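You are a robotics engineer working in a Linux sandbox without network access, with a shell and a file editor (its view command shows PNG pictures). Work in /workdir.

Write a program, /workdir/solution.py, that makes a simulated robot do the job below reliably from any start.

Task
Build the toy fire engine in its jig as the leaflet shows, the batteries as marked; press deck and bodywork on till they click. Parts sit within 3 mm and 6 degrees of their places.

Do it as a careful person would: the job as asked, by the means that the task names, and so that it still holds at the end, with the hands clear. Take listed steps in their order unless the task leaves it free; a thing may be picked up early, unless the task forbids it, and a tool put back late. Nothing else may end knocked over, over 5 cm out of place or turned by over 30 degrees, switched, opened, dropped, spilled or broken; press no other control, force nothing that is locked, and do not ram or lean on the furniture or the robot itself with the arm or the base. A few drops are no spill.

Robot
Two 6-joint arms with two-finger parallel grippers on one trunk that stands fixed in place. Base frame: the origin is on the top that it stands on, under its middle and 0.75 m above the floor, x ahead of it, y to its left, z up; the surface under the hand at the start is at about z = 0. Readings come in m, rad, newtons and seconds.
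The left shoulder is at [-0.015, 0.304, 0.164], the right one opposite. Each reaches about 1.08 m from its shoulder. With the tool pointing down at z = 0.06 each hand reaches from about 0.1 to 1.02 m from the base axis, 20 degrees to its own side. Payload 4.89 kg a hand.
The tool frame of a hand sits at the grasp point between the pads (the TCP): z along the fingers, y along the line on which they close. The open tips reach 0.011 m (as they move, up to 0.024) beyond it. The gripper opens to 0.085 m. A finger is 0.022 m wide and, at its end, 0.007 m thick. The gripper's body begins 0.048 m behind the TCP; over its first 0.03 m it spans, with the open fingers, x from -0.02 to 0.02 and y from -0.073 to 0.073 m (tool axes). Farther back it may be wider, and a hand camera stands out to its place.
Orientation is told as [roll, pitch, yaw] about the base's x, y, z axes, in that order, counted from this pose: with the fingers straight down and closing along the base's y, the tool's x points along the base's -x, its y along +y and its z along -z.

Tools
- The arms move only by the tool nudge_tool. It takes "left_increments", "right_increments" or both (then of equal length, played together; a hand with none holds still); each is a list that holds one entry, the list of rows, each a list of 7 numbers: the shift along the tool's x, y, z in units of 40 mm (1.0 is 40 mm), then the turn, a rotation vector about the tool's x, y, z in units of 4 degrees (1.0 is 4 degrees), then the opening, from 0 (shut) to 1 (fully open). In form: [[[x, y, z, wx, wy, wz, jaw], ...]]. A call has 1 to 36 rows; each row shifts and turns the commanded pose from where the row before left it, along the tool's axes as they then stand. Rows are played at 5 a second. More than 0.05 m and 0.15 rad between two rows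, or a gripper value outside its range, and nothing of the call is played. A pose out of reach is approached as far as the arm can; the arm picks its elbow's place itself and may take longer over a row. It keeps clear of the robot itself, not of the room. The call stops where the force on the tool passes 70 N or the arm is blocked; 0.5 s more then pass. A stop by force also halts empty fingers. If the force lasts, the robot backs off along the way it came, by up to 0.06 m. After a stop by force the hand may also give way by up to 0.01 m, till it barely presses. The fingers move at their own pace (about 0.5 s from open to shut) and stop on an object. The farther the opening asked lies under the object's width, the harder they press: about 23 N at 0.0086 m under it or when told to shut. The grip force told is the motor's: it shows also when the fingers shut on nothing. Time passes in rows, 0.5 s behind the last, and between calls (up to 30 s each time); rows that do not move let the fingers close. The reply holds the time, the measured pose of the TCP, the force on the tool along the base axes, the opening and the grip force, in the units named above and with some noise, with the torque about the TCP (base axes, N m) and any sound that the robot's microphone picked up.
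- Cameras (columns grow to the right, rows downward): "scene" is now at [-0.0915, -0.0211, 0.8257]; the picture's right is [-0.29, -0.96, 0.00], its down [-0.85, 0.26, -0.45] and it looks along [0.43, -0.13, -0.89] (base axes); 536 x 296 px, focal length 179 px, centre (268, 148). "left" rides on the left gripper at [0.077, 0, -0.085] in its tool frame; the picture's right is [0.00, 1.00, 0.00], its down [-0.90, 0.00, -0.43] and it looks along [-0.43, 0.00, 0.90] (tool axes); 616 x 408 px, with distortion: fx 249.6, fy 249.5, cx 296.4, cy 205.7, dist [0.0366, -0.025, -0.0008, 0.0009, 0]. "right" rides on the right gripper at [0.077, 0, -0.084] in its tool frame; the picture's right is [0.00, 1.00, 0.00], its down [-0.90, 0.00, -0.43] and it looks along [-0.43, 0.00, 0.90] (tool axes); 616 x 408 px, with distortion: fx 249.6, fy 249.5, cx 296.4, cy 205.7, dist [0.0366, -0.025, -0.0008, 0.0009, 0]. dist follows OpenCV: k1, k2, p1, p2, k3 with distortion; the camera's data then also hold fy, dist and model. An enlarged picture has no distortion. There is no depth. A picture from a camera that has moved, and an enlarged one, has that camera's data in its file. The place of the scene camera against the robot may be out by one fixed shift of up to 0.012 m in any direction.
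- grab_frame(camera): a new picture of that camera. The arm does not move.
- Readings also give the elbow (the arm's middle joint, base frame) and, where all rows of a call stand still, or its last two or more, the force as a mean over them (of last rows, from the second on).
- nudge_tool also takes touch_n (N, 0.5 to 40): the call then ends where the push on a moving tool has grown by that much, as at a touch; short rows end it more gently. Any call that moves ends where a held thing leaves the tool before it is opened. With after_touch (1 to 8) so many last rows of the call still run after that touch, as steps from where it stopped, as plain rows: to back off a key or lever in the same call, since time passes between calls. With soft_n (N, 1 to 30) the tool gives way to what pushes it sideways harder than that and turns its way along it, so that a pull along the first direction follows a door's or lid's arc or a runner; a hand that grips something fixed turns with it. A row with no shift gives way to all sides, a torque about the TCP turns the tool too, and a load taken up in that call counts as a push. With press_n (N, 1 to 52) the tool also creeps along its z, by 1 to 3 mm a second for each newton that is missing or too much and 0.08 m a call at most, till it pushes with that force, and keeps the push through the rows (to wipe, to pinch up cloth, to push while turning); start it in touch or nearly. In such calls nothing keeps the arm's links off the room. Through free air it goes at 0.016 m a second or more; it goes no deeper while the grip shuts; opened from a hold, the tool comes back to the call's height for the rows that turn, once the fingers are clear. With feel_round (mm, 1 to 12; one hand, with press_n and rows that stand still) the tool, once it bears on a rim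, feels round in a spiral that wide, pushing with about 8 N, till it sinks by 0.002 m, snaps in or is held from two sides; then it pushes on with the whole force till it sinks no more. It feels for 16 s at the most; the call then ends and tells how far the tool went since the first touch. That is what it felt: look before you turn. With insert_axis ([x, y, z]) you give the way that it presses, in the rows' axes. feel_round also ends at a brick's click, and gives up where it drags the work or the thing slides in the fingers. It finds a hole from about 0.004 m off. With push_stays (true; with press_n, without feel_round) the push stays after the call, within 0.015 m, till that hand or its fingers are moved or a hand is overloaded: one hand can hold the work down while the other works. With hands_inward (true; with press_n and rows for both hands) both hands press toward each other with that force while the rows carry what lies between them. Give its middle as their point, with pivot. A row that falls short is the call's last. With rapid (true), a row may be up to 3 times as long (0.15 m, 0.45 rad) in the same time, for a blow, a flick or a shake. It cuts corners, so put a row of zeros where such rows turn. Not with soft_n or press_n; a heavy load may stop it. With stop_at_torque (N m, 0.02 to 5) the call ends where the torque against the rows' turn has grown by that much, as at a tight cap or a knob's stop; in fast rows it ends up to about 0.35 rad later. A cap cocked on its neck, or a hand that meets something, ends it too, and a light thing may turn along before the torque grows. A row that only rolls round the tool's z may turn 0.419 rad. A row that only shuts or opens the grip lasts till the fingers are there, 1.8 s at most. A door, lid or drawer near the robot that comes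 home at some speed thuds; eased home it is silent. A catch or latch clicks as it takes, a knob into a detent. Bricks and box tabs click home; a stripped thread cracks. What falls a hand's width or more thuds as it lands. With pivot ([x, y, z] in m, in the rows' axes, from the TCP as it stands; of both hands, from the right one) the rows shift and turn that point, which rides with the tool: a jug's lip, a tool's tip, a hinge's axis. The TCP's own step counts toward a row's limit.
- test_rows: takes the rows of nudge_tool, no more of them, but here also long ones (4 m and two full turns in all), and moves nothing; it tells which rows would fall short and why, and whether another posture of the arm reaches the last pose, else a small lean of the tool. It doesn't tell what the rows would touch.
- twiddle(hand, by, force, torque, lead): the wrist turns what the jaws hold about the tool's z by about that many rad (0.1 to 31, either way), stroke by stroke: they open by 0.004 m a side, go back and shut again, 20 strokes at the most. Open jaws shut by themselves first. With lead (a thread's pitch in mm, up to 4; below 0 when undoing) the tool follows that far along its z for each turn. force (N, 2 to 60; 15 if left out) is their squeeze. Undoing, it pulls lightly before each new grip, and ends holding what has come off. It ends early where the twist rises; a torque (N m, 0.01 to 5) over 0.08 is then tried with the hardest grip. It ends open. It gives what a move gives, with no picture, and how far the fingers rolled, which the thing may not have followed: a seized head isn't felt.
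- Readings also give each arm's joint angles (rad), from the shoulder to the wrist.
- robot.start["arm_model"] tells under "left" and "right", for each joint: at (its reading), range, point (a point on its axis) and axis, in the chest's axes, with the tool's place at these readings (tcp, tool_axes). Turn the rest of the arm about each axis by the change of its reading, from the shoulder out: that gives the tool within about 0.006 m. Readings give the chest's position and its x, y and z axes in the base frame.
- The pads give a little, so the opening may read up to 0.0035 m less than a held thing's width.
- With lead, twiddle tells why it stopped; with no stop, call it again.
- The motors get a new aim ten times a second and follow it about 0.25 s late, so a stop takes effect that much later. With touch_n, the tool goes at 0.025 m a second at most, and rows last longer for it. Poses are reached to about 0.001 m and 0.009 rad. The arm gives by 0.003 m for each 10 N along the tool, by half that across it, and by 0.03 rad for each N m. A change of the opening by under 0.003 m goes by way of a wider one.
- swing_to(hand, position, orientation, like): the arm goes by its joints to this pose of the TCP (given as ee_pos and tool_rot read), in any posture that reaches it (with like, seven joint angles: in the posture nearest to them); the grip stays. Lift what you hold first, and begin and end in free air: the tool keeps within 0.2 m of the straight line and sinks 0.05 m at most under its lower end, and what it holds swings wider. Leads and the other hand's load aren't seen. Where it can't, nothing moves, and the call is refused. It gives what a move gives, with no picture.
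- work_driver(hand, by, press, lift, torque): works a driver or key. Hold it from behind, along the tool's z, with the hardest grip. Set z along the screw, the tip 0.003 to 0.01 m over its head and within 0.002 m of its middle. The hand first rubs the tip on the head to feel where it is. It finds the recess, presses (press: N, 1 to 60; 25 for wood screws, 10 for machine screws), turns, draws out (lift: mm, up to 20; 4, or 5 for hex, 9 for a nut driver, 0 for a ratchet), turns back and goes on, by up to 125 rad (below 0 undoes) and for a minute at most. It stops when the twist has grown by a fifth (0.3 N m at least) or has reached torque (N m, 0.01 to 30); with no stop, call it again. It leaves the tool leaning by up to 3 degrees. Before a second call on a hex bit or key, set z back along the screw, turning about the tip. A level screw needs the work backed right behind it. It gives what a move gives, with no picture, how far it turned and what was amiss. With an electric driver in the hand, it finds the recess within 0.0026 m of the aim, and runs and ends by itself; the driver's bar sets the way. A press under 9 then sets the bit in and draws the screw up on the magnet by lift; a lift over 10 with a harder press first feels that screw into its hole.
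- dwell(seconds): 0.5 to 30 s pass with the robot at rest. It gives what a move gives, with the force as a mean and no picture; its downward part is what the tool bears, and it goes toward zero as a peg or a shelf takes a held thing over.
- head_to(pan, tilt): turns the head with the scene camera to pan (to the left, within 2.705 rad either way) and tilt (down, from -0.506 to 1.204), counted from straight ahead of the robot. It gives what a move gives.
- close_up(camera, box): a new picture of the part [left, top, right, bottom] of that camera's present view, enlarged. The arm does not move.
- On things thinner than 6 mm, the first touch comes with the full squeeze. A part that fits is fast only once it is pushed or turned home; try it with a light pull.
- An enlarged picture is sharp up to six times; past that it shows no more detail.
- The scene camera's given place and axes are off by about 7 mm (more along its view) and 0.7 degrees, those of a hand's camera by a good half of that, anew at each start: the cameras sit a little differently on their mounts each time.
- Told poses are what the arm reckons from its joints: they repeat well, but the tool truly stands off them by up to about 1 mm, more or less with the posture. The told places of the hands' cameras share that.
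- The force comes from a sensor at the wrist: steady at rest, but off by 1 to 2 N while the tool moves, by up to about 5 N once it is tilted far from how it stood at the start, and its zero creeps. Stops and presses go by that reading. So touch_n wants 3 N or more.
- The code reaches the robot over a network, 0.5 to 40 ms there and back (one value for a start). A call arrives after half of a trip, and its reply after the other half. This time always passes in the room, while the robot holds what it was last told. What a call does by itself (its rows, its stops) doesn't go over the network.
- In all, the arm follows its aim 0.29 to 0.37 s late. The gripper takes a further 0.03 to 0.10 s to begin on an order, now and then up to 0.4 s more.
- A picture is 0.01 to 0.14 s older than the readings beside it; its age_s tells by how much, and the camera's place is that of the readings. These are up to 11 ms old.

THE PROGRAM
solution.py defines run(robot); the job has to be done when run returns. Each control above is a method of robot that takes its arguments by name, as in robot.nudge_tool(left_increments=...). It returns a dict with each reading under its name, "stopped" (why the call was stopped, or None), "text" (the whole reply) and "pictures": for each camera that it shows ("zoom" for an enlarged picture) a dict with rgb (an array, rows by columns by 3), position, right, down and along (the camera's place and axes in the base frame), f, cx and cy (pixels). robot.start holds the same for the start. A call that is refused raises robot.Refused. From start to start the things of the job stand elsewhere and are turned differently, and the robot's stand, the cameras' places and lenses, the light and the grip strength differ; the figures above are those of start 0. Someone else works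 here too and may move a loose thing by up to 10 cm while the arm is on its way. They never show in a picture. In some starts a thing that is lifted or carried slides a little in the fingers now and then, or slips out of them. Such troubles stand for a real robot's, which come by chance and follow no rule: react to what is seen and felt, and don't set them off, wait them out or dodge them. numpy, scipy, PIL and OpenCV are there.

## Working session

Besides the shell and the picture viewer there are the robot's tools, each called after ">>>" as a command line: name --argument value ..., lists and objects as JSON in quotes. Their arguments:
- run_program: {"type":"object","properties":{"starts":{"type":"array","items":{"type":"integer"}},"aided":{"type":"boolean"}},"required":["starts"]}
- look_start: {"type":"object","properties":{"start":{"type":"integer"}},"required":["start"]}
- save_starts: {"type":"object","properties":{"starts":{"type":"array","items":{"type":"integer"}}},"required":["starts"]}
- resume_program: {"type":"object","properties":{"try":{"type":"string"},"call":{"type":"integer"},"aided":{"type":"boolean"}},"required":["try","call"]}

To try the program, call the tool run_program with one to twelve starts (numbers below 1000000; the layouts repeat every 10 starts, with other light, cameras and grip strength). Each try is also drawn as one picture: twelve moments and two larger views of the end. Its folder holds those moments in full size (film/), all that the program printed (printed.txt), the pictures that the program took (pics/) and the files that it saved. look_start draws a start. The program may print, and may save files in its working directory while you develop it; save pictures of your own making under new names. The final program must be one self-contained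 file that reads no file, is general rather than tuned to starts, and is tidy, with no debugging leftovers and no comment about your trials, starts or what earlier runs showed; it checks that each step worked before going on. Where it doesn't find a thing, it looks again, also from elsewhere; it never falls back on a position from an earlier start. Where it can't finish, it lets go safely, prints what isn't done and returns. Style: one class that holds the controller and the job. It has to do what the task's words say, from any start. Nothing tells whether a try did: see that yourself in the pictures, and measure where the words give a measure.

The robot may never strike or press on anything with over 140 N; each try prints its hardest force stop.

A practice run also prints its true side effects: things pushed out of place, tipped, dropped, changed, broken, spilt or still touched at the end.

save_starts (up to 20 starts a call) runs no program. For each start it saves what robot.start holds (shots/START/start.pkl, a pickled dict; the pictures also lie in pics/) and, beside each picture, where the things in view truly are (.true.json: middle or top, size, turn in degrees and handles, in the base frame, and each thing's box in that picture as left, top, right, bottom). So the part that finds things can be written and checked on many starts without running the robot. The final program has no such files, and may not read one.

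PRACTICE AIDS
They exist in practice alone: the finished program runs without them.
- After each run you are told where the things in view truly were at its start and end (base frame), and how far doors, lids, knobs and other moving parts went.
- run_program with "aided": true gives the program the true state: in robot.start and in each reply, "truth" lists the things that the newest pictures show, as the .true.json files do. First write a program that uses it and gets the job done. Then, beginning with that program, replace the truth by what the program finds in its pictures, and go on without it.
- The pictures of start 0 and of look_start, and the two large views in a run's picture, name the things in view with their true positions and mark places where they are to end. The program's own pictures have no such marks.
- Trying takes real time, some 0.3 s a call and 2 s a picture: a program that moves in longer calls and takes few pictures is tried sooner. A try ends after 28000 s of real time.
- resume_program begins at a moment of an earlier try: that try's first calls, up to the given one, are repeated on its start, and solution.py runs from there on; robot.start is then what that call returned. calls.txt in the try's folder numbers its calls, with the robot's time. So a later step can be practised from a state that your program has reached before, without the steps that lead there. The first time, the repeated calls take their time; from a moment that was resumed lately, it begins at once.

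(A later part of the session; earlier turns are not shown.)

View /workdir/runs/020_start116/film.png

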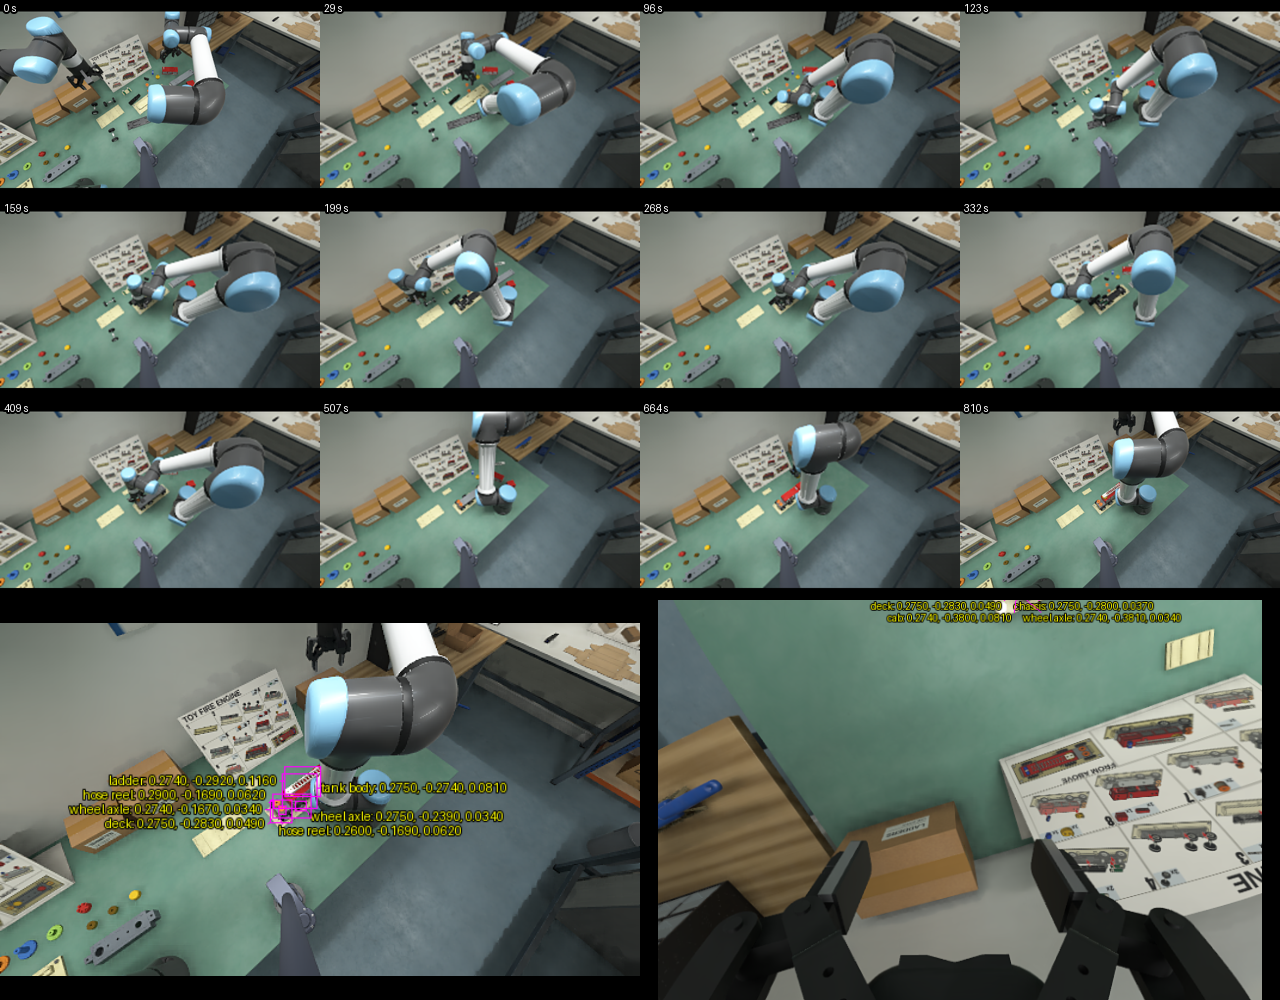

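```bash
cd /workdir/runs/020_start116; ls | grep -v -E '^(pic_|fit_|state_)' ; L=$(find . -name log.txt); echo $L; awk '/^== gearbox/,/^== deck/' $L | cut -c1-210
```

```text
calls.txt
film
film.png
log.txt
pics
printed.txt
search_364.pkl
search_385.pkl
solution.py
./log.txt
== gearbox (call 186, t 276, wall 456)
  PICK gearbox right cost 2.9 lean 10 room 2.3 at (355.1,-167.1,-0.1 y-81.6) goal (274.1,-308.7,26.0 y-89.5) tilt 0 w 25.6
188 t279.6 nudge r 9  (354.0,-159.3,95.8 y98.5) F [0.2, -0.1, 0.8] w32.8 g0 
189 close_up right
   rec 189 gearbox (355.1,-167.1,-0.1 y-81.6) -> (355.1,-167.5,-0.2 y-82.3) q 0.56
   TRUE loose gearbox [0.4, -0.2, 0.5] yaw 0.3 tilt 0
191 t280.9 nudge r 2  (353.5,-159.0,55.6 y98.0) F [-0.3, -0.8, 0.3] w32.8 g0 
192 t282.7 nudge r 2 {'touch_n': 4} (354.3,-158.8,35.1 y98.0) F [0.6, 0.2, 2.1] w32.4 g0 stopped in row 2 (right hand): TOUCH
193 t283.8 nudge r 2  (353.4,-159.4,85.5 y98.0) F [-0.7, -0.2, 0.6] w32.8 g0 
pick failed gearbox 193
  PICK gearbox right cost 4.6 lean 20 room 1.7 at (355.1,-167.5,-0.2 y-82.3) goal (274.1,-308.7,26.0 y-89.5) tilt 0 w 25.6
195 t286.2 nudge r 6  (349.9,-136.0,96.5 y97.5) F [-0.1, -1.0, -1.2] w32.8 g0 
196 close_up right
   rec 196 gearbox (355.1,-167.5,-0.2 y-82.3) -> (355.3,-170.8,-0.2 y-81.9) q 0.47
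   TRUE loose gearbox [-2.8, 0.1, 0.5] yaw -0.1 tilt 0
198 t287.4 nudge r 2  (350.3,-139.9,57.4 y98.0) F [0.4, -0.2, 0.1] w32.8 g0 
199 t289.2 nudge r 2 {'touch_n': 4} (350.7,-139.7,34.7 y98.1) F [-0.1, -0.2, 0.2] w32.8 g0 
200 t290.2 nudge r 1  (350.7,-139.7,34.7 y98.1) F [-0.3, -0.2, 0.0] w28.9 g0 
201 t291.3 nudge r 1  (350.6,-139.7,34.8 y98.0) F [-0.3, -0.5, 0.5] w26.1 g35 
203 t294.8 nudge r 14  (273.8,-277.4,89.9 y90.5) F [0.3, -0.8, -0.5] w26.1 g36 
204 close_up right
   fit 204 gearbox d [0.6, 0.0, -0.0] [-0.0, 0.0, 0.0] q 0.42
   fit 204 gearbox d [-0.4, -0.4, 3.4] [0.0, -8.0, -0.0] q 0.50
   fit 204 gearbox d [-0.0, -0.2, -7.0] [0.0, 4.2, 0.1] q 0.47
   fit 204 gearbox d [-0.5, -0.4, -4.3] [0.0, 7.2, 0.4] q 0.46
   fit 204 engine d [0.1, 0.3, -0.1] [-0.0, -0.0, -0.0] q 0.60
slid gearbox 204 [-2.1, 0.4, 0.1] [-0.0, 8.0, -0.0]
   TRUE held gearbox [2.9, -0.0, 0.4] yaw 0.5 tilt 0
205 t297.3 nudge r 3 {'touch_n': 6} (273.6,-274.9,65.2 y90.6) F [-1.1, -0.2, -1.0] w26.1 g36 
206 t298.9 nudge r 2 {'touch_n': 5} (273.9,-274.7,64.3 y90.5) F [-0.3, -1.3, -0.4] w26.1 g35 stopped in row 2 (right hand): TOUCH
207 t300.0 nudge r 7 {'touch_n': 5} (273.9,-274.7,64.2 y90.5) F [-0.8, -0.8, 0.0] w26.1 g36 stopped in row 3 (right hand): TOUCH
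208 t301.2 nudge r 8 {'touch_n': 10} (274.1,-274.7,64.2 y90.5) F [-0.6, -0.9, 1.2] w26.1 g36 stopped in row 4 (right hand): TOUCH
209 t302.1 nudge r 1 {'touch_n': 12} (273.3,-275.5,67.0 y90.5) F [1.1, -0.4, -1.6] w26.1 g36 
210 t303.2 nudge r 2 {'touch_n': 6} (273.2,-276.1,65.1 y90.5) F [1.9, -0.2, -1.5] w26.1 g36 
211 t304.3 nudge r 2 {'touch_n': 5} (273.6,-275.9,64.1 y90.6) F [-0.1, -0.4, 0.5] w26.1 g36 stopped in row 2 (right hand): TOUCH
212 t305.4 nudge r 7 {'touch_n': 5} (273.6,-275.8,64.1 y90.6) F [-0.4, -0.3, 0.5] w26.1 g35 stopped in row 3 (right hand): TOUCH
213 t306.7 nudge r 8 {'touch_n': 10} (273.5,-276.1,63.9 y90.2) F [-0.3, -0.4, 0.1] w26.1 g36 stopped in row 4 (right hand): TOUCH
214 t307.5 nudge r 1 {'touch_n': 12} (273.5,-275.9,67.1 y90.3) F [-1.0, -0.3, -1.3] w26.1 g36 
215 t308.6 nudge r 2 {'touch_n': 6} (273.5,-274.1,65.4 y90.1) F [1.6, -2.5, -2.2] w26.1 g36 
216 t309.7 nudge r 2 {'touch_n': 5} (273.8,-274.4,64.4 y90.2) F [-0.6, -2.2, 0.1] w26.1 g36 stopped in row 2 (right hand): TOUCH
217 t310.8 nudge r 7 {'touch_n': 5} (273.8,-274.3,64.4 y90.4) F [-0.5, -2.6, 1.1] w26.1 g35 stopped in row 3 (right hand): TOUCH
218 t312.0 nudge r 8 {'touch_n': 10} (273.9,-274.3,64.3 y90.4) F [0.1, -2.1, 1.1] w26.1 g36 stopped in row 3 (right hand): TOUCH
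219 t312.9 nudge r 1 {'touch_n': 12} (273.4,-274.3,66.9 y90.6) F [0.4, -6.5, -1.6] w26.1 g36 
220 t313.9 nudge r 2 {'touch_n': 6} (274.3,-274.7,65.1 y90.5) F [-0.6, -3.7, -0.5] w26.1 g35 
221 t315.1 nudge r 2 {'touch_n': 5} (274.6,-274.8,63.9 y90.5) F [-1.2, -2.1, -0.3] w26.1 g36 stopped in row 2 (right hand): TOUCH
222 t316.1 nudge r 7 {'touch_n': 5} (274.7,-274.9,63.9 y90.6) F [-1.0, -1.6, -0.1] w26.1 g36 stopped in row 3 (right hand): TOUCH
223 t317.4 nudge r 8 {'touch_n': 10} (274.7,-274.8,64.0 y90.6) F [-0.5, -1.9, 0.0] w26.1 g36 stopped in row 4 (right hand): TOUCH
224 t318.2 nudge r 1 {'touch_n': 12} (275.2,-274.3,66.5 y90.6) F [-1.0, -1.7, -2.0] w26.1 g36 
225 t319.3 nudge r 2 {'touch_n': 6} (273.3,-274.4,65.5 y90.4) F [2.6, -0.1, -2.3] w26.1 g36 
226 t320.5 nudge r 2 {'touch_n': 5} (273.6,-274.3,64.4 y90.4) F [-0.6, -1.1, -0.3] w26.1 g36 stopped in row 2 (right hand): TOUCH
227 t321.6 nudge r 7 {'touch_n': 5} (273.4,-274.3,64.3 y90.2) F [2.7, -2.9, -0.1] w26.1 g36 stopped in row 3 (right hand): TOUCH
228 t322.9 nudge r 8 {'touch_n': 10} (273.4,-274.4,64.2 y90.1) F [2.3, -3.3, 0.4] w26.1 g36 stopped in row 4 (right hand): TOUCH
229 t323.8 nudge r 1 {'touch_n': 12} (273.4,-274.5,66.5 y90.4) F [4.8, -1.0, -3.1] w26.1 g36 
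  SET gearbox False [-0.3, 0.3, 10.1] calls 25
set_in gearbox False 204 25
put back gearbox 229
230 t326.6 nudge r 11  (347.8,-136.7,51.7 y98.3) F [0.3, -0.5, -0.9] w26.1 g36 
231 t329.1 nudge r 15 {'touch_n': 4} (348.4,-136.4,38.3 y98.3) F [-0.3, 0.1, -0.8] w26.1 g36 stopped in row 10 (right hand): TOUCH
232 t330.6 nudge r 1  (347.8,-137.1,38.3 y98.3) F [-0.2, -0.2, -0.8] w30.8 g0 
233 t332.0 nudge r 4  (348.3,-136.7,100.5 y98.3) F [-0.6, -1.0, -1.8] w30.8 g0 
  PICK gearbox right cost 3.6 lean 10 room 4.5 at (355.3,-170.8,-0.2 y-81.9) goal (274.1,-308.7,26.0 y-89.5) tilt 0 w 25.6
235 t339.2 nudge r 30  (356.8,-182.3,95.1 y-81.8) F [-0.2, 0.3, 0.8] w32.8 g0 
236 close_up right
   rec 236 gearbox (355.3,-170.8,-0.2 y-81.9) -> (352.6,-166.2,-0.2 y-81.4) q 0.62
   TRUE loose gearbox [-0.1, 0.4, 0.5] yaw -0.6 tilt 0
238 t340.4 nudge r 2  (354.0,-177.4,56.7 y-81.3) F [1.2, 0.4, 1.1] w32.8 g0 
239 t342.2 nudge r 2 {'touch_n': 4} (353.7,-177.5,33.5 y-81.2) F [1.4, -1.1, 1.2] w32.8 g0 
240 t343.3 nudge r 1  (353.7,-177.5,33.5 y-81.3) F [1.1, -0.3, 1.3] w28.9 g0 
241 t344.3 nudge r 1  (353.7,-177.5,33.6 y-81.2) F [0.2, -0.9, 1.7] w26.1 g35 
243 t347.8 nudge r 14  (274.3,-320.0,89.5 y-89.8) F [0.4, 0.0, 0.4] w26.1 g35 
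244 close_up right
   fit 244 gearbox d [0.4, -0.1, 0.0] [0.0, 0.1, -0.0] q 0.61
   fit 244 gearbox d [0.3, -0.1, -1.1] [0.0, -1.7, -0.2] q 0.58
   fit 244 gearbox d [0.2, -0.1, -0.3] [0.0, -0.5, -0.1] q 0.61
   fit 244 gearbox d [0.3, -0.4, 1.9] [0.0, 2.7, 0.1] q 0.59
   fit 244 engine d [-0.5, -0.2, 0.1] [0.0, 0.0, -0.1] q 0.55
   TRUE held gearbox [0.3, -0.2, -0.3] yaw -0.2 tilt 0
245 t350.2 nudge r 2 {'touch_n': 6} (273.6,-319.6,69.0 y-89.8) F [0.6, -0.4, 0.0] w26.1 g35 
246 t351.2 nudge r 2 {'touch_n': 5} (273.7,-319.5,65.7 y-89.8) F [0.7, -0.3, 0.2] w26.1 g35 
247 t353.0 nudge r 6 {'touch_n': 5} (273.9,-319.4,59.8 y-89.8) F [0.5, -0.2, 1.6] w26.1 g35 stopped in row 6 (right hand): TOUCH
  SET gearbox True [-0.1, 0.1, -0.2] calls 3
248 t354.0 nudge r 1  (273.9,-319.4,59.8 y-89.8) F [0.0, -0.1, 0.5] w30.8 g0 
249 t355.3 nudge r 3  (273.5,-319.4,101.3 y-89.8) F [1.1, -0.8, 0.0] w30.8 g0 
251 t356.8 nudge r 4  (274.2,-303.4,132.5 y-89.8) F [1.2, -0.5, 0.3] w85.0 g0 
252 close_up right
254 t358.9 nudge r 7  (309.5,-341.6,119.2 y-89.6) F [1.0, 0.3, 0.1] w85.0 g0 
255 close_up right
   fit 252 engine d [-0.2, -0.3, 0.0] [0.0, 0.0, -0.1] q 0.56
   fit 255 engine d [-0.7, -0.0, 0.4] [0.0, -0.0, -0.2] q 0.52
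   fit 252 255 gearbox d [-0.0, -0.6, 0.3] [-1.1, 0.2, -0.3] q 0.53
   TRUE seated gearbox [-0.7, 0.4, 0.3] yaw -0.3 tilt 0
== deck (call 255, t 359, wall 610)
```

```bash
cd /workdir/runs/020_start116; awk '/^== tank/,/^== cab/' log.txt | cut -c1-190 | head -70; awk '/^== turntable/,/^== lightbar/' log.txt | cut -c1-190 | head -48
```

```text
== tank (call 344, t 472, wall 844)
  PICK tank right cost 0.7 lean 0 room 6.0 at (381.0,-584.2,-0.3 y47.5) goal (273.7,-272.4,52.0 y-89.7) tilt 0 w 56
346 t476.7 nudge r 14  (381.6,-584.0,102.4 y-132.3) F [0.1, 0.0, 0.5] w72.5 g0 
347 close_up right
   rec 347 tank (381.0,-584.2,-0.3 y47.5) -> (381.0,-584.8,-0.1 y47.3) q 0.69
   TRUE loose tank [-0.2, -0.1, 0.1] yaw -0.3 tilt 0
349 t478.0 nudge r 2  (381.0,-584.7,83.2 y-132.8) F [0.9, -0.6, 1.2] w72.5 g0 
350 t480.6 nudge r 3 {'touch_n': 4} (381.1,-584.6,39.7 y-132.8) F [0.9, -0.4, 0.6] w72.5 g0 
351 t481.7 nudge r 1  (381.1,-584.6,39.7 y-132.8) F [0.4, -0.6, 0.8] w59.3 g0 
352 t482.8 nudge r 1  (381.1,-584.6,39.9 y-132.8) F [-0.1, -0.2, 2.0] w56.2 g34 
354 t485.0 nudge r 36  (380.7,-583.6,166.2 y-132.6) F [0.4, -0.6, 1.2] w46.4 g0 stopped in row 8 (right hand): the held thing left the tool; the commanded pose is now the measured one
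355 t486.0 nudge r 2  (381.0,-584.0,205.9 y-132.8) F [-0.2, -0.4, 0.2] w46.4 g0 
357 t491.3 nudge r 23  (412.8,-684.5,270.2 y-0.4) F [-0.9, -0.5, -0.3] w85.0 g0 
358 grab_frame right
360 t493.5 nudge r 6  (322.9,-584.2,269.3 y0.1) F [-0.6, -0.1, -0.2] w85.0 g0 
361 grab_frame right
363 t495.7 nudge r 6  (413.1,-483.8,269.9 y0.1) F [-0.8, 0.8, -0.1] w85.0 g0 
364 grab_frame right
  identify tank ['(361.8,-576.4,0.1 y18.3)']
366 t500.2 nudge r 6  (367.1,-550.2,121.3 y-2.3) F [-0.2, -0.5, 0.4] w85.0 g0 
367 close_up right
369 t502.5 nudge r 7  (368.2,-603.0,120.9 y2.3) F [-0.4, 0.7, 0.9] w85.0 g0 
370 close_up right
372 t504.6 nudge r 7  (417.9,-600.1,103.4 y-2.3) F [-0.5, 0.4, -1.1] w85.0 g0 
373 close_up right
found tank 364 (362.4,-576.6,0.0 y18.0) up [-0.0, 0.0, 1.0] err [-61.0, -3.0, -0.0] yaw 19.0 tilt 0
carry failed tank 373 ng left the tool; the commanded pose is 
  PICK tank right cost 0.7 lean 0 room 6.0 at (362.4,-576.6,0.0 y18.0) goal (273.7,-272.4,52.0 y-89.7) tilt 0 w 56
375 t509.5 nudge r 11  (362.3,-577.0,102.5 y17.9) F [-0.2, -0.9, 0.3] w72.5 g0 
376 close_up right
   rec 376 tank (362.4,-576.6,0.0 y18.0) -> (364.9,-557.6,-0.2 y18.9) q 0.20
   TRUE loose tank [-59.5, 15.7, -0.0] yaw 1.0 tilt 0
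378 t511.9 nudge r 8  (395.3,-677.1,270.2 y-0.1) F [-0.9, 0.4, -1.2] w85.0 g0 
379 grab_frame right
381 t514.1 nudge r 6  (305.1,-576.8,269.6 y-0.0) F [0.1, 0.1, -0.6] w85.0 g0 
382 grab_frame right
384 t516.3 nudge r 6  (394.9,-476.4,270.5 y-0.0) F [-0.8, -0.4, 0.0] w85.0 g0 
385 grab_frame right
  identify tank ['(300.3,-580.0,0.1 y19.5)']
387 t520.9 nudge r 7  (333.2,-545.5,112.6 y-0.2) F [-0.9, 0.5, -0.7] w85.0 g0 
388 close_up right
390 t523.4 nudge r 9  (365.6,-580.5,99.6 y-0.1) F [-1.3, 0.9, -1.6] w85.0 g0 
391 close_up right
393 t526.0 nudge r 9  (333.6,-615.0,111.6 y0.2) F [0.2, 0.9, -0.4] w85.0 g0 
394 close_up right
found tank 385 (300.3,-579.4,0.0 y19.1) up [-0.0, 0.0, 1.0] err [1.0, -1.0, -0.0] yaw 19.0 tilt 0
pick failed tank 394
  PICK tank right cost 0.8 lean 0 room 6.0 at (300.3,-579.4,0.0 y19.1) goal (273.7,-272.4,52.0 y-89.7) tilt 0 w 56
396 t530.4 nudge r 9  (300.7,-580.1,103.0 y19.2) F [0.2, -0.7, -0.3] w72.5 g0 
397 close_up right
   rec 397 tank (300.3,-579.4,0.0 y19.1) -> (300.9,-579.7,-0.3 y19.1) q 0.69
   TRUE loose tank [0.0, -0.3, 0.3] yaw -0.1 tilt 0
399 t531.6 nudge r 2  (300.8,-579.9,83.9 y19.2) F [0.5, -0.6, 1.2] w72.5 g0 
400 t534.2 nudge r 3 {'touch_n': 4} (300.4,-579.3,39.9 y19.2) F [0.2, -0.7, 1.2] w72.5 g0 
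401 t535.3 nudge r 1  (300.4,-579.4,39.8 y19.2) F [0.0, -0.3, 0.4] w59.3 g0 
402 t536.4 nudge r 1  (300.4,-579.4,40.0 y19.3) F [0.2, -0.1, 1.7] w56.2 g34 
404 t543.4 nudge r 31  (274.5,-271.8,125.8 y-89.5) F [0.9, -0.2, 0.0] w56.2 g34 
405 close_up right
   fit 405 tank d [0.7, -0.3, -0.0] [0.0, -0.3, 0.0] q 0.56
   fit 405 tank d [-0.1, -0.2, 1.1] [0.0, -2.2, 0.1] q 0.40
   fit 405 tank d [0.3, -0.3, -0.4] [0.0, 0.1, 0.0] q 0.52
   fit 405 tank d [0.1, -0.3, -0.6] [0.0, 0.8, 0.0] q 0.47
   fit 405 engine d [0.7, 0.0, 0.1] [-0.0, 0.0, 0.0] q 0.47
   TRUE held tank [1.0, 0.5, 0.5] yaw -0.5 tilt 0
406 t546.1 nudge r 2 {'touch_n': 6} (273.8,-272.6,104.0 y-89.5) F [-0.2, -0.7, 0.4] w56.2 g34 
407 t547.4 nudge r 3 {'touch_n': 5} (274.7,-273.1,99.0 y-90.0) F [0.4, -0.7, -0.4] w56.2 g34 
408 t550.9 nudge r 20 {'touch_n': 3} (274.5,-272.8,93.3 y-90.0) F [0.5, -0.6, 1.4] w56.2 g34 stopped in row 15 (right hand): TOUCH
409 t552.7 nudge r 11 {'touch_n': 5} (273.9,-272.6,92.3 y-90.0) F [0.1, -0.1, 0.7] w56.2 g34 heard: snap | stopped in row 6 (right hand): TOUCH
  SET tank True [0.2, 0.2, -0.1] calls 4
410 t553.8 nudge r 1  (273.9,-272.6,92.3 y-90.0) F [0.2, 0.8, 0.0] w60.8 g0 
== turntable (call 440, t 596, wall 1069)
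  PICK turntable right cost 0.4 lean 0 room 6.0 at (406.6,-457.6,0.0 y139.0) goal (273.8,-222.5,96.0 y-90.0) tilt 0 w 38
442 t603.7 nudge r 26  (406.2,-457.1,92.6 y-41.1) F [0.2, -0.7, 0.7] w53.8 g0 
443 close_up right
   rec 443 turntable (406.6,-457.6,0.0 y139.0) -> (407.8,-459.0,0.1 y139.6) q 0.60
   TRUE loose turntable [-0.2, -0.1, -0.1] yaw -0.6 tilt 0
445 t605.5 nudge r 2  (407.9,-458.3,54.3 y-40.6) F [-0.4, -0.2, 0.5] w53.8 g0 
446 t607.6 nudge r 2 {'touch_n': 4} (407.8,-458.4,24.6 y-40.6) F [0.6, -0.4, -0.3] w53.8 g0 
447 t608.6 nudge r 1  (407.8,-458.4,24.5 y-40.1) F [0.6, -0.3, -0.2] w41.0 g0 
448 t609.7 nudge r 1  (407.8,-458.4,24.5 y-40.1) F [1.1, -0.3, 0.1] w37.8 g36 
450 t616.2 nudge r 28  (272.3,-222.9,141.6 y90.0) F [0.2, -0.3, 0.7] w37.4 g34 
451 close_up right
   fit 451 turntable d [1.2, -0.1, -0.0] [0.0, 0.2, -0.0] q 0.39
   fit 451 turntable d [0.3, -0.1, 1.6] [0.0, -0.0, -0.0] q 0.36
   fit 451 engine d [0.5, 0.3, -0.0] [0.0, -0.0, -0.2] q 0.68
slid turntable 451 [-0.5, 0.0, -0.0] [-0.0, -0.1, 0.0]
   TRUE held turntable [0.5, -0.7, 1.8] yaw -12.0 tilt 1
452 t618.3 nudge r 2 {'touch_n': 6} (273.5,-223.3,130.6 y90.0) F [0.2, -0.4, -0.1] w37.4 g34 
453 t619.5 nudge r 3 {'touch_n': 5} (274.0,-223.7,126.2 y90.0) F [0.1, -0.1, -0.1] w37.4 g34 
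454 t621.1 nudge r 19 {'touch_n': 3} (274.1,-223.8,125.6 y90.1) F [0.2, -0.1, 1.1] w37.4 g34 stopped in row 5 (right hand): TOUCH
455 t622.7 nudge r 20 {'touch_n': 5} (274.2,-223.7,125.5 y90.1) F [0.5, 0.0, 1.8] w37.4 g34 stopped in row 5 (right hand): TOUCH
456 t624.8 nudge r 22 {'touch_n': 7} (274.1,-223.7,125.5 y90.1) F [0.2, 0.3, 1.9] w37.4 g34 stopped in row 8 (right hand): TOUCH
457 t625.7 nudge r 1 {'touch_n': 12} (274.1,-223.8,132.2 y89.6) F [0.7, -0.3, -0.4] w37.4 g34 
458 t626.8 nudge r 2 {'touch_n': 6} (274.3,-225.3,129.8 y89.6) F [0.9, -0.6, 0.3] w37.4 g34 
459 t627.9 nudge r 2 {'touch_n': 5} (274.4,-224.9,126.2 y89.6) F [0.5, -1.0, 1.7] w37.4 g34 
460 t629.4 nudge r 19 {'touch_n': 3} (274.1,-224.5,125.7 y89.6) F [-0.5, 0.0, 0.3] w37.4 g34 stopped in row 5 (right hand): TOUCH
461 t631.0 nudge r 20 {'touch_n': 5} (274.1,-225.1,125.6 y89.6) F [0.1, -1.0, 1.6] w37.4 g34 stopped in row 5 (right hand): TOUCH
462 t633.0 nudge r 22 {'touch_n': 7} (274.1,-224.9,125.4 y89.7) F [0.1, -0.1, 1.7] w37.4 g34 stopped in row 7 (right hand): TOUCH
463 t634.0 nudge r 1 {'touch_n': 12} (273.9,-225.8,132.3 y90.2) F [1.1, 0.1, -0.3] w37.4 g34 
464 t635.1 nudge r 2 {'touch_n': 6} (273.6,-223.2,130.3 y90.2) F [0.7, 0.0, -0.3] w37.4 g34 
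465 t636.1 nudge r 2 {'touch_n': 5} (274.4,-222.6,126.1 y90.2) F [0.5, -0.1, 0.1] w37.4 g34 
466 t637.7 nudge r 19 {'touch_n': 3} (274.4,-222.7,125.7 y90.2) F [-0.2, -0.7, 0.4] w37.4 g34 stopped in row 5 (right hand): TOUCH
467 t639.3 nudge r 20 {'touch_n': 5} (274.2,-222.7,125.7 y90.2) F [0.4, -1.1, 1.2] w37.4 g34 stopped in row 5 (right hand): TOUCH
468 t641.3 nudge r 22 {'touch_n': 7} (274.2,-222.9,125.7 y89.9) F [0.3, -1.2, 1.7] w37.4 g34 stopped in row 7 (right hand): TOUCH
469 t642.2 nudge r 1 {'touch_n': 12} (274.9,-222.1,131.5 y89.8) F [-0.6, 0.0, 0.0] w37.4 g34 
470 t643.3 nudge r 2 {'touch_n': 6} (275.5,-223.2,130.0 y89.8) F [0.0, -0.3, 0.4] w37.4 g34 
471 t644.4 nudge r 2 {'touch_n': 5} (275.9,-223.7,126.3 y89.9) F [-0.4, -0.8, 0.8] w37.4 g34 
472 t645.5 nudge r 19 {'touch_n': 3} (275.6,-223.8,126.2 y89.8) F [0.1, -1.2, 1.1] w37.4 g34 stopped in row 3 (right hand): TOUCH
473 t647.6 nudge r 21 {'touch_n': 5} (276.1,-223.6,126.3 y89.8) F [0.4, 0.0, 0.7] w37.4 g34 stopped in row 7 (right hand): TOUCH
474 t649.5 nudge r 23 {'touch_n': 7} (276.2,-223.5,126.3 y89.9) F [0.2, -0.8, 1.2] w37.4 g34 stopped in row 7 (right hand): TOUCH
475 t650.4 nudge r 1 {'touch_n': 12} (275.3,-224.1,132.2 y89.9) F [0.4, -0.6, -0.6] w37.4 g34 
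476 t651.5 nudge r 2 {'touch_n': 6} (272.2,-224.3,130.1 y89.9) F [0.6, -0.6, 0.5] w37.4 g34 
477 t652.5 nudge r 2 {'touch_n': 5} (272.4,-224.3,126.2 y89.9) F [0.5, -0.7, 0.6] w37.4 g34 
478 t653.9 nudge r 19 {'touch_n': 3} (272.4,-224.3,126.2 y89.9) F [0.7, -0.8, 1.2] w37.4 g34 stopped in row 4 (right hand): TOUCH
479 t655.4 nudge r 21 {'touch_n': 5} (272.5,-224.3,126.2 y89.9) F [0.4, -0.4, 1.5] w37.4 g34 stopped in row 5 (right hand): TOUCH
480 t657.4 nudge r 23 {'touch_n': 7} (272.7,-224.2,126.1 y89.9) F [0.7, -0.9, 2.2] w37.4 g34 stopped in row 7 (right hand): TOUCH
481 t658.3 nudge r 1 {'touch_n': 12} (272.7,-224.3,132.0 y89.9) F [0.4, -0.3, -0.4] w37.4 g34 
  SET turntable False [-1.5, -0.5, 11.6] calls 30
```

```bash
cd /workdir/runs; f(){ awk -v a=$2 -v b=$3 '{n=$1+0; if(n>0) cur=n; if(cur>=a && cur<=b) print}' $1/log.txt | cut -c1-200; echo ----; }; f 020_start113 264 274; f 020_start113 309 318; f 020_start118 44 59;  f 020_start118 72 84
```

```text
265 t374.6 nudge l 4  (284.0,130.5,157.5 y0.1) F [0.5, 0.7, -0.1] w85.0 g0 
266 close_up left
268 t376.7 nudge l 7  (322.3,95.4,145.0 y0.2) F [0.0, 0.4, -0.1] w85.0 g0 
269 close_up left
   fit 266 engine d [-0.0, 0.2, -0.1] [-0.0, -0.0, 0.1] q 0.44
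   fit 269 engine d [-0.1, 0.0, -0.1] [-0.0, -0.0, 0.1] q 0.51
   fit 266 269 reel d [-0.6, 0.0, 0.6] [0.2, 0.3, 0.0] q 0.58
   TRUE seated reel [0.1, 0.2, 0.2] yaw 37.9 tilt 0
== right reel (call 269, t 377, wall 597)
  PICK reel left cost 6.2 lean 30 room 1.4 at (553.9,275.1,-0.0 y0.0) goal (259.8,130.6,52.0 y-89.9) tilt 0 w 26
271 t385.2 nudge l 20  (543.7,275.7,95.4 y-0.0) F [0.3, 0.9, 0.7] w33.1 g0 
272 close_up left
   rec 272 reel (553.9,275.1,-0.0 y0.0) -> (555.3,275.0,0.0 y-0.0) q 0.55
   TRUE loose reel [-0.3, 0.0, 0.2] yaw -8.0 tilt 0
pick failed reel 272
  PICK reel right cost 7.8 lean 40 room 4.0 at (555.3,275.0,0.0 y-0.0) goal (408.0,234.0,0.1 y-0.0) tilt 0 w 26
273 t409.2 nudge l 28  (-251.1,702.3,359.0 y137.4) F [1.1, 0.4, -0.3] w33.1 g0 
----
309 close_up right
   fit 306 engine d [-0.4, 1.1, -0.5] [0.0, 0.0, -0.4] q 0.44
   fit 309 engine d [0.1, 0.5, 0.5] [-0.0, 0.0, -0.1] q 0.44
   fit 306 309 reel d [0.3, 0.2, -1.2] [0.2, -0.2, -0.1] q 0.54
   TRUE seated reel [-0.7, 1.1, 0.2] yaw 82.0 tilt 0
== seat (call 309, t 457, wall 732)
  PICK seat right cost 2.4 lean 20 room 6.0 at (84.4,26.7,0.0 y-5.3) goal (274.5,-68.7,58.3 y-89.9) tilt 0 w 40
311 t466.3 nudge r 36  (91.0,25.7,103.2 y174.8) F [0.5, -0.5, -0.1] w56.2 g0 
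312 t467.5 nudge r 3  (91.2,25.7,95.6 y174.8) F [0.1, -0.9, 0.1] w56.2 g0 
313 close_up right
   rec 313 seat (84.4,26.7,0.0 y-5.3) -> (83.7,26.6,-0.2 y-7.8) q 0.40
   TRUE loose seat [1.4, -0.5, 0.7] yaw -0.2 tilt 0
pick failed seat 313
  PICK seat right cost 5.0 lean 30 room 6.0 at (83.7,26.6,-0.2 y-7.8) goal (274.5,-68.7,58.3 y-89.9) tilt 0 w 40
pick failed seat 313
  PICK seat left cost 5.3 lean 20 room 6.0 at (83.7,26.6,-0.2 y-7.8) goal (274.5,-68.7,58.3 y-89.9) tilt 0 w 40
314 t477.0 nudge r 36  (69.6,-749.9,302.2 y-68.8) F [-0.1, 0.4, -0.3] w56.2 g0 
315 t479.9 nudge r 11  (-249.4,-703.6,359.7 y-137.5) F [0.1, 0.3, 0.0] w56.2 g0 
317 t487.8 nudge l 36  (294.6,286.0,160.3 y-106.4) F [0.7, 0.2, -1.1] w47.2 g0 
318 t491.5 nudge l 15  (90.4,25.5,92.3 y172.2) F [0.6, 0.1, -0.4] w47.2 g0 
----
45 t100.0 nudge l 6  (285.4,-208.0,157.6 y-1.6) F [-1.3, 0.5, -1.5] w85.2 g0 
46 close_up left
   fit 46 engine d [0.0, -0.4, -2.4] [-0.0, 0.1, -0.2] q 0.56
48 t104.3 nudge l 18  (278.9,-247.2,170.2 y82.7) F [-0.7, 1.2, -0.5] w85.2 g0 
49 close_up left
   fit 49 engine d [1.8, 0.4, -4.1] [0.2, 0.4, 0.1] q 0.59
51 t110.5 nudge l 27  (261.7,-257.6,191.4 y-82.7) F [0.6, -0.6, 0.3] w85.2 g0 
52 close_up left
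   fit 52 engine d [0.4, 0.2, -2.1] [0.2, -0.4, -0.1] q 0.58
  calibrate left True [-0.3, -2.9, -4.0] [0.42, 0.12, -0.44] (274.9,-280.2,0.0 y-90.0)
53 test_rows left hand would fall short: row 11, 12 (row 11: the arm would meet the other arm; short by 0.024 m and 0.0 rad; no clear posture reaches the last pose from here; it does with the tool tur
pick failed ladder 53
  PICK ladder left cost 1.0 lean 10 room 6.0 at (111.7,-272.3,0.0 y112.3) goal (240.0,-6.0,0.0 y90.0) tilt 0 w 26
55 t114.7 nudge l 7  (125.2,-305.9,95.2 y-67.8) F [-0.5, 0.9, 0.1] w42.0 g0 
56 close_up left
   rec 56 ladder (111.7,-272.3,0.0 y112.3) -> (112.3,-271.5,0.1 y112.3) q 0.58
   rec 56 seat (195.3,-243.3,0.0 y90.0) -> (197.0,-242.2,-0.1 y89.9) q 0.40
   TRUE loose ladder [-0.7, -0.4, -0.2] yaw -0.3 tilt 0
57 test_rows left hand would fall short: row 1, 2, 3 (row 1: the arm would meet the robot's body; short by 0.01 m and 0.0 rad; no clear posture reaches the last pose from here; it does with the tool t
pick failed ladder 57
  PICK ladder left cost 2.2 lean 20 room 6.0 at (112.3,-271.5,0.1 y112.3) goal (240.0,-6.0,0.0 y90.0) tilt 0 w 26
59 t119.3 nudge l 4  (124.7,-302.0,96.4 y-67.7) F [-1.6, 1.2, 0.7] w42.0 g0 
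----
72 grab_frame right
  identify ladder ['(112.0,-272.1,0.0 y112.2)']
74 t150.4 nudge r 7  (118.0,-245.5,98.7 y-2.4) F [-0.1, 0.5, 0.2] w85.2 g0 
75 close_up right
77 t153.4 nudge r 11  (168.1,-247.9,79.8 y2.5) F [-1.1, 0.6, -0.7] w85.2 g0 
78 close_up right
80 t156.0 nudge r 9  (223.0,-350.5,264.0 y-2.3) F [-0.2, 0.1, -1.1] w85.2 g0 
81 close_up right
found ladder 72 (112.1,-272.2,0.0 y112.4) up [-0.0, 0.0, 1.0] err [1.0, 0.0, -0.0] yaw 112.0 tilt 0
pick failed ladder 81
  PICK ladder left cost 3.7 lean 10 room 6.0 at (112.1,-272.2,0.0 y112.4) goal (240.0,-6.0,0.0 y90.0) tilt 0 w 26
82 t171.1 nudge r 31  (-249.4,-704.2,361.0 y-137.4) F [0.4, -0.3, 0.5] w85.2 g0 
84 t179.2 nudge l 36  (122.5,-138.7,98.3 y-65.6) F [0.5, 0.5, 0.0] w42.0 g0 
----
```

```bash
cd /workdir/runs; f(){ awk -v a=$2 -v b=$3 '{n=$1+0; if(n>0) cur=n; if(cur>=a && cur<=b) print}' $1/log.txt | cut -c1-200; echo ----; }; f 020_start119 42 56; f 020_start110 158 168; f 020_start110 378 384;  f 020_start118 286 311
```

```text
42 t93.4 nudge l 7  (257.4,-451.4,253.4 y-4.3) F [-1.7, -0.5, 0.8] w85.3 g0 
43 close_up left
   fit 43 engine d [-0.1, 0.5, -0.4] [-0.1, 0.4, 0.3] q 0.58
45 t95.4 nudge l 6  (279.8,-451.0,144.0 y-4.3) F [-1.9, -0.7, 1.8] w85.3 g0 
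46 close_up left
   fit 46 engine d [0.4, -0.1, -0.8] [-0.2, 0.4, -0.0] q 0.55
48 t100.8 nudge l 22  (251.6,-424.4,197.2 y85.6) F [-1.6, -0.1, 1.9] w85.3 g0 
49 close_up left
   fit 49 engine d [-1.3, 0.1, 1.9] [-0.1, 0.0, -0.0] q 0.58
  calibrate left True [-0.9, 0.5, 1.7] [-0.06, -0.27, -0.09] (274.9,-580.0,0.0 y-90.0)
pick failed chassis 49
  PICK chassis left cost 0.6 lean 0 room 6.0 at (109.7,-217.1,-0.0 y30.0) goal (168.0,-126.0,0.0 y90.0) tilt 0 w 56
51 t109.6 nudge l 19  (115.6,-213.8,89.7 y30.2) F [0.0, -0.9, 0.5] w72.4 g0 
52 close_up left
   rec 52 chassis (109.7,-217.1,-0.0 y30.0) -> (96.5,-224.7,0.4 y-150.1) q 0.42
   rec 52 axle (230.1,-312.8,-0.1 y138.5) -> (232.2,-314.3,0.5 y140.7) q 0.51
   TRUE loose chassis [-0.7, -0.4, -0.2] yaw 0.1 tilt 0
pick failed chassis 52
  PICK chassis left cost 1.1 lean 10 room 6.0 at (96.5,-224.7,0.4 y-150.1) goal (168.0,-126.0,0.0 y-90.0) tilt 0 w 56
54 t117.7 nudge l 27  (86.5,-230.5,91.5 y-150.0) F [0.9, 0.2, -0.1] w72.4 g0 
55 close_up left
   rec 55 chassis (96.5,-224.7,0.4 y-150.1) -> (96.9,-224.8,0.8 y-150.1) q 0.46
   rec 55 axle (232.2,-314.3,0.5 y140.7) -> (230.0,-314.9,1.5 y138.7) q 0.61
   TRUE loose chassis [-0.5, -0.7, -0.7] yaw 0.1 tilt 0
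----
158 t229.4 nudge r 3  (288.0,-197.0,128.9 y-90.1) F [0.4, 0.4, -0.1] w85.1 g0 
159 close_up right
161 t231.6 nudge r 7  (323.3,-235.1,116.6 y-90.2) F [1.3, 0.3, 0.1] w85.1 g0 
162 close_up right
   fit 159 engine d [0.8, -0.3, 0.2] [0.0, 0.0, -0.1] q 0.55
   fit 162 engine d [0.2, -0.4, 0.6] [0.0, 0.0, -0.1] q 0.54
   fit 159 162 battery d [0.3, -0.0, -0.0] [0.9, 0.2, 0.3] q 0.71
   TRUE seated battery [0.4, 0.8, 0.0] yaw -0.4 tilt 9
== right battery (call 162, t 232, wall 369)
  PICK battery right cost 1.9 lean 0 room 1.4 at (448.0,-159.3,4.9 y1.2) goal (260.2,-202.5,26.0 y90.2) tilt 0 w 14
164 t237.5 nudge r 21  (447.5,-158.7,93.9 y1.0) F [0.2, 0.2, -0.2] w30.4 g0 
165 close_up right
   rec 165 battery (448.0,-159.3,4.9 y1.2) -> (448.0,-158.9,4.7 y1.3) q 0.55
   TRUE loose battery [1.0, -0.1, 0.3] yaw -0.3 tilt 9
pick failed battery 165
  PICK battery right cost 2.8 lean 10 room 3.0 at (448.0,-158.9,4.7 y1.3) goal (432.0,-222.0,0.0 y-0.0) tilt 0 w 14
167 t243.2 nudge r 6  (466.9,-158.7,95.8 y1.1) F [0.3, 0.3, -0.5] w30.4 g0 
168 close_up right
   rec 168 battery (448.0,-158.9,4.7 y1.3) -> (448.1,-158.9,4.6 y1.3) q 0.57
   TRUE loose battery [0.8, -0.2, 0.4] yaw -0.3 tilt 9
----
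378 close_up right
   fit 375 engine d [0.1, 0.1, -0.2] [-0.0, 0.0, -0.1] q 0.66
   fit 378 engine d [-0.1, 0.1, -0.2] [0.0, 0.0, -0.1] q 0.49
   fit 375 378 cab d [-0.0, -0.1, 0.2] [-0.4, 0.3, -0.1] q 0.70
   TRUE seated cab [0.5, 0.6, -0.3] yaw -0.2 tilt 0
== turntable (call 378, t 545, wall 896)
  PICK turntable right cost 0.6 lean 0 room 6.0 at (454.0,-381.7,0.0 y16.7) goal (273.4,-222.8,96.0 y-89.6) tilt 0 w 38
380 t551.4 nudge r 23  (452.8,-382.3,92.6 y16.6) F [-0.2, -0.1, 0.1] w53.9 g0 
381 close_up right
   rec 381 turntable (454.0,-381.7,0.0 y16.7) -> (454.7,-380.4,-0.0 y-90.0) q 0.55
   TRUE loose turntable [0.6, 1.3, 0.0] yaw -0.0 tilt 0
pick failed turntable 381
  PICK turntable right cost 0.4 lean 0 room 6.0 at (454.7,-380.4,-0.0 y-90.0) goal (273.4,-222.8,96.0 y-89.6) tilt 0 w 38
383 t555.5 nudge r 12  (454.6,-380.7,92.4 y90.1) F [-0.1, 0.5, -0.3] w53.9 g0 
384 close_up right
   rec 384 turntable (454.7,-380.4,-0.0 y-90.0) -> (454.6,-380.4,0.3 y-90.6) q 0.57
   TRUE loose turntable [0.5, 1.4, -0.3] yaw 0.6 tilt 0
----
286 t453.1 nudge r 14  (146.5,-623.0,92.4 y-46.4) F [1.1, 0.0, 0.0] w72.3 g0 
287 close_up right
   rec 287 deck (148.4,-625.1,0.0 y133.8) -> (148.8,-624.7,0.2 y133.7) q 0.55
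   TRUE loose deck [0.2, -0.6, 0.3] yaw 0.3 tilt 0
289 t454.5 nudge r 2  (146.7,-622.8,62.9 y-46.4) F [0.4, -0.1, 0.1] w72.3 g0 
290 t456.9 nudge r 3 {'touch_n': 4} (146.8,-623.2,25.2 y-46.4) F [0.7, 0.2, 0.3] w72.3 g0 
291 t458.0 nudge r 1  (146.7,-623.2,25.2 y-46.4) F [0.7, 0.0, 0.3] w59.1 g0 
292 t459.1 nudge r 1  (146.8,-623.3,25.4 y-46.5) F [0.6, -0.4, 0.5] w56.1 g21 
294 t465.8 nudge r 30  (274.6,-280.7,115.4 y90.3) F [-0.8, 11.5, 5.1] w56.1 g21 
295 close_up right
   fit 295 deck d [-0.9, -0.0, -0.0] [0.0, -0.1, 0.0] q 0.08
   fit 295 deck d [0.2, -0.0, -1.5] [0.0, -14.7, -0.2] q 0.27
   fit 295 deck d [0.1, 0.0, -4.6] [-0.0, -4.8, -0.0] q 0.15
   fit 295 deck d [-1.7, 0.1, -13.5] [-0.0, 3.3, -0.0] q 0.15
   TRUE held deck [-1.7, -0.4, -0.7] yaw 0.7 tilt 18
put back deck 295
296 t472.3 nudge r 27  (144.9,-627.3,61.4 y-45.4) F [-1.0, -6.4, 1.2] w56.4 g21 
297 t474.1 nudge r 21 {'touch_n': 4} (144.6,-626.7,53.8 y-45.3) F [-0.2, -3.8, -1.2] w56.4 g21 stopped in row 6 (right hand): TOUCH
298 t475.1 nudge r 1  (146.3,-625.4,53.8 y-46.4) F [0.3, 0.3, 0.0] w61.5 g0 
299 t476.6 nudge r 4  (146.0,-624.1,120.5 y-46.4) F [0.4, 0.3, -0.6] w61.5 g0 
  PICK deck right cost 1.7 lean 10 room 6.0 at (148.8,-624.7,0.2 y133.7) goal (274.9,-280.5,31.0 y-89.9) tilt 0 w 56
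301 t483.0 nudge r 28  (147.5,-623.6,91.9 y133.8) F [0.6, -0.2, 0.3] w72.9 g0 
302 close_up right
   rec 302 deck (148.8,-624.7,0.2 y133.7) -> (145.6,-628.3,0.4 y136.6) q 0.62
   TRUE loose deck [0.5, 0.2, 0.1] yaw 0.4 tilt 0
304 t484.3 nudge r 2  (144.1,-627.2,62.9 y136.5) F [0.4, 0.1, 0.1] w72.9 g0 
305 t486.6 nudge r 3 {'touch_n': 4} (143.9,-627.6,25.1 y136.5) F [0.6, 0.4, 0.3] w72.9 g0 
306 t487.7 nudge r 1  (143.9,-627.6,25.1 y136.5) F [0.7, 0.2, 0.4] w59.7 g0 
307 t488.8 nudge r 1  (144.1,-627.3,25.2 y136.5) F [0.9, 0.1, -0.1] w56.1 g20 
309 t495.5 nudge r 30  (274.7,-282.2,111.8 y-89.8) F [-0.1, 0.4, -0.1] w56.1 g20 
310 close_up right
   fit 310 deck d [-1.3, -0.4, -0.0] [0.0, 0.0, 0.0] q 0.22
   fit 310 deck d [0.8, -0.0, -4.4] [0.0, -0.1, -0.1] q 0.25
   fit 310 deck d [-0.0, -0.4, -2.2] [-0.0, 1.6, 0.0] q 0.50
   fit 310 deck d [-0.3, -0.4, -2.2] [-0.0, 1.6, 0.0] q 0.50
   fit 310 engine d [0.0, 0.0, 0.0] [0.0, 0.0, 0.0] q 0.00
slid deck 310 [-0.3, -0.5, -2.1] [-0.0, 1.6, 0.0]
   TRUE held deck [0.6, 0.3, -2.5] yaw -0.2 tilt 2
311 t498.2 nudge r 3 {'touch_n': 6} (275.0,-282.4,82.0 y-89.8) F [-0.1, 0.0, -0.3] w56.1 g20 
----
```

```bash
cd /workdir/runs; for r in 020_start113 020_start118 020_start116 020_start111 020_start110 020_start119; do echo "#### $r"; awk '/^== ladder/,0' $r/log.txt | grep -E 'PICK|TRUE held|touch_n|SET|slid' | cut -c1-170 | head -9; done
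```

```text
#### 020_start113
  PICK ladder right cost 0.2 lean 0 room 6.0 at (418.9,-99.8,0.0 y-169.0) goal (273.6,8.9,110.0 y-90.5) tilt 0 w 26
438 t670.4 nudge r 2 {'touch_n': 4} (460.5,-92.2,26.0 y11.3) F [0.0, 0.5, 0.3] w42.1 g0 
   TRUE held ladder [-0.4, 0.6, -0.1] yaw -0.2 tilt 0
444 t681.0 nudge r 2 {'touch_n': 6} (275.0,50.0,145.7 y89.2) F [-0.2, 0.4, 0.2] w26.1 g23 
445 t682.1 nudge r 2 {'touch_n': 5} (274.9,49.9,141.5 y89.7) F [0.0, 0.5, -0.2] w26.1 g22 
446 t685.4 nudge r 20 {'touch_n': 3} (274.6,50.1,136.6 y89.7) F [-0.1, 0.3, 1.1] w26.1 g22 heard: snap, pop | stopped in row 14 (right hand): TOUCH
  SET ladder True [-0.1, -0.0, 0.8] calls 3
457 t698.7 nudge r 2 {'touch_n': 5} (273.7,74.4,160.9 y89.4) F [0.3, 0.5, 0.2] w0.0 g17 
458 t700.4 nudge r 5 {'touch_n': 5} (274.4,75.1,152.0 y89.4) F [-0.4, 0.3, 0.2] w0.0 g17 
#### 020_start118
  PICK ladder right cost 0.6 lean 0 room 6.0 at (239.5,-6.5,0.1 y90.1) goal (275.2,-291.6,110.0 y-89.9) tilt 0 w 26
489 t756.9 nudge r 2 {'touch_n': 4} (241.2,-46.8,26.7 y90.1) F [0.4, 0.0, 0.5] w42.3 g0 
   TRUE held ladder [-0.4, 0.6, -0.1] yaw 0.1 tilt 0
495 t770.0 nudge r 2 {'touch_n': 6} (275.4,-252.3,146.9 y-90.1) F [0.1, -0.3, 0.5] w26.1 g20 
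496 t771.3 nudge r 3 {'touch_n': 5} (275.8,-252.3,142.4 y-90.1) F [0.5, -0.2, 0.2] w26.1 g20 
497 t774.9 nudge r 20 {'touch_n': 3} (275.5,-252.0,136.9 y-90.1) F [0.3, 0.2, 1.0] w26.1 g20 heard: snap, pop | stopped in row 15 (right hand): TOUCH
  SET ladder True [0.1, 0.2, 0.5] calls 3
508 t788.1 nudge r 2 {'touch_n': 5} (275.0,-225.3,161.1 y-89.8) F [0.0, -0.2, 0.3] w0.0 g19 
509 t789.8 nudge r 5 {'touch_n': 5} (275.0,-225.3,152.7 y-89.8) F [0.4, -0.1, 0.5] w0.0 g19 
#### 020_start116
  PICK ladder right cost 0.6 lean 0 room 6.0 at (409.5,-700.3,0.0 y60.5) goal (273.6,-290.8,110.0 y-90.2) tilt 0 w 26
536 t737.7 nudge r 2 {'touch_n': 4} (389.8,-735.6,25.8 y-119.5) F [0.2, -0.5, 0.4] w42.5 g0 
slid ladder 542 [-0.2, 0.0, -3.8] [-0.0, 3.1, 0.2]
   TRUE held ladder [0.0, 0.1, -4.4] yaw -0.0 tilt 3
543 t752.5 nudge r 2 {'touch_n': 6} (273.4,-250.4,146.9 y89.6) F [0.1, -0.9, 0.7] w26.1 g36 
544 t753.5 nudge r 2 {'touch_n': 5} (274.1,-249.8,142.9 y89.6) F [-0.2, -0.5, 0.4] w26.1 g36 
545 t757.1 nudge r 20 {'touch_n': 3} (274.1,-249.8,137.5 y89.6) F [0.1, 0.0, 0.9] w26.1 g36 heard: snap, pop | stopped in row 15 (right hand): TOUCH
  SET ladder True [0.1, 0.1, 0.4] calls 3
556 t770.5 nudge r 2 {'touch_n': 5} (273.7,-224.7,161.4 y89.6) F [0.7, -0.2, 0.1] w0.0 g29 
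#### 020_start111
  PICK ladder right cost 0.4 lean 0 room 6.0 at (480.2,-620.9,0.0 y-68.1) goal (275.8,-291.1,110.0 y-89.6) tilt 0 w 26
410 t577.9 nudge r 2 {'touch_n': 4} (464.9,-584.2,25.5 y-68.0) F [-0.1, 0.8, -1.0] w42.4 g0 
   TRUE held ladder [0.1, -0.1, -0.7] yaw 0.5 tilt 0
416 t588.0 nudge r 2 {'touch_n': 6} (275.4,-251.8,145.7 y-89.5) F [0.0, 0.6, -1.4] w26.0 g29 
417 t589.2 nudge r 3 {'touch_n': 5} (275.9,-251.7,140.8 y-89.5) F [-0.1, 0.6, -1.1] w26.0 g29 
418 t592.6 nudge r 20 {'touch_n': 3} (275.8,-251.2,135.8 y-89.5) F [-0.3, 0.9, -1.1] w26.0 g30 heard: snap | stopped in row 14 (right hand): TOUCH
  SET ladder True [0.0, 0.4, 1.0] calls 3
#### 020_start110
  PICK ladder right cost 0.4 lean 0 room 6.0 at (449.2,-589.8,0.0 y-98.4) goal (273.5,-290.8,110.0 y-90.1) tilt 0 w 26
431 t621.2 nudge r 2 {'touch_n': 4} (455.2,-550.6,25.7 y-98.5) F [0.5, 0.5, 0.1] w42.3 g0 
   TRUE held ladder [-0.3, 1.3, -0.5] yaw 0.0 tilt 0
437 t631.2 nudge r 2 {'touch_n': 6} (272.9,-251.5,145.5 y-90.0) F [-0.2, -0.2, -0.5] w25.9 g35 
438 t632.3 nudge r 2 {'touch_n': 5} (273.9,-251.8,141.4 y-90.0) F [0.0, -0.3, -0.3] w25.9 g35 
439 t635.6 nudge r 20 {'touch_n': 3} (273.3,-251.5,135.9 y-90.0) F [-0.5, 0.9, -1.9] w25.9 g36 heard: snap | stopped in row 14 (right hand): TOUCH
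  SET ladder True [0.1, 0.2, 0.4] calls 3
#### 020_start119
  PICK ladder right cost 0.6 lean 0 room 6.0 at (482.7,-865.7,-0.0 y-145.1) goal (275.2,-591.4,110.0 y-89.9) tilt 0 w 26
410 t599.4 nudge r 2 {'touch_n': 4} (515.6,-843.2,25.5 y34.6) F [-1.2, 0.0, 0.8] w42.0 g0 
   TRUE held ladder [-0.3, -0.1, 0.0] yaw -0.3 tilt 0
416 t610.2 nudge r 2 {'touch_n': 6} (273.8,-552.3,145.7 y90.3) F [-1.4, 0.1, 0.8] w26.0 g34 
417 t611.4 nudge r 3 {'touch_n': 5} (273.8,-552.4,141.4 y90.3) F [-0.9, 0.1, -0.1] w26.0 g34 
418 t612.9 nudge r 20 {'touch_n': 3} (274.2,-552.1,140.3 y90.3) F [0.3, 0.4, 0.9] w26.0 g33 stopped in row 5 (right hand): TOUCH
419 t616.0 nudge r 20 {'touch_n': 5} (274.4,-551.8,136.1 y89.8) F [-1.0, 0.6, 1.3] w26.0 g33 heard: snap | stopped in row 13 (right hand): TOUCH
  SET ladder True [-0.2, -0.0, 0.8] calls 4
```

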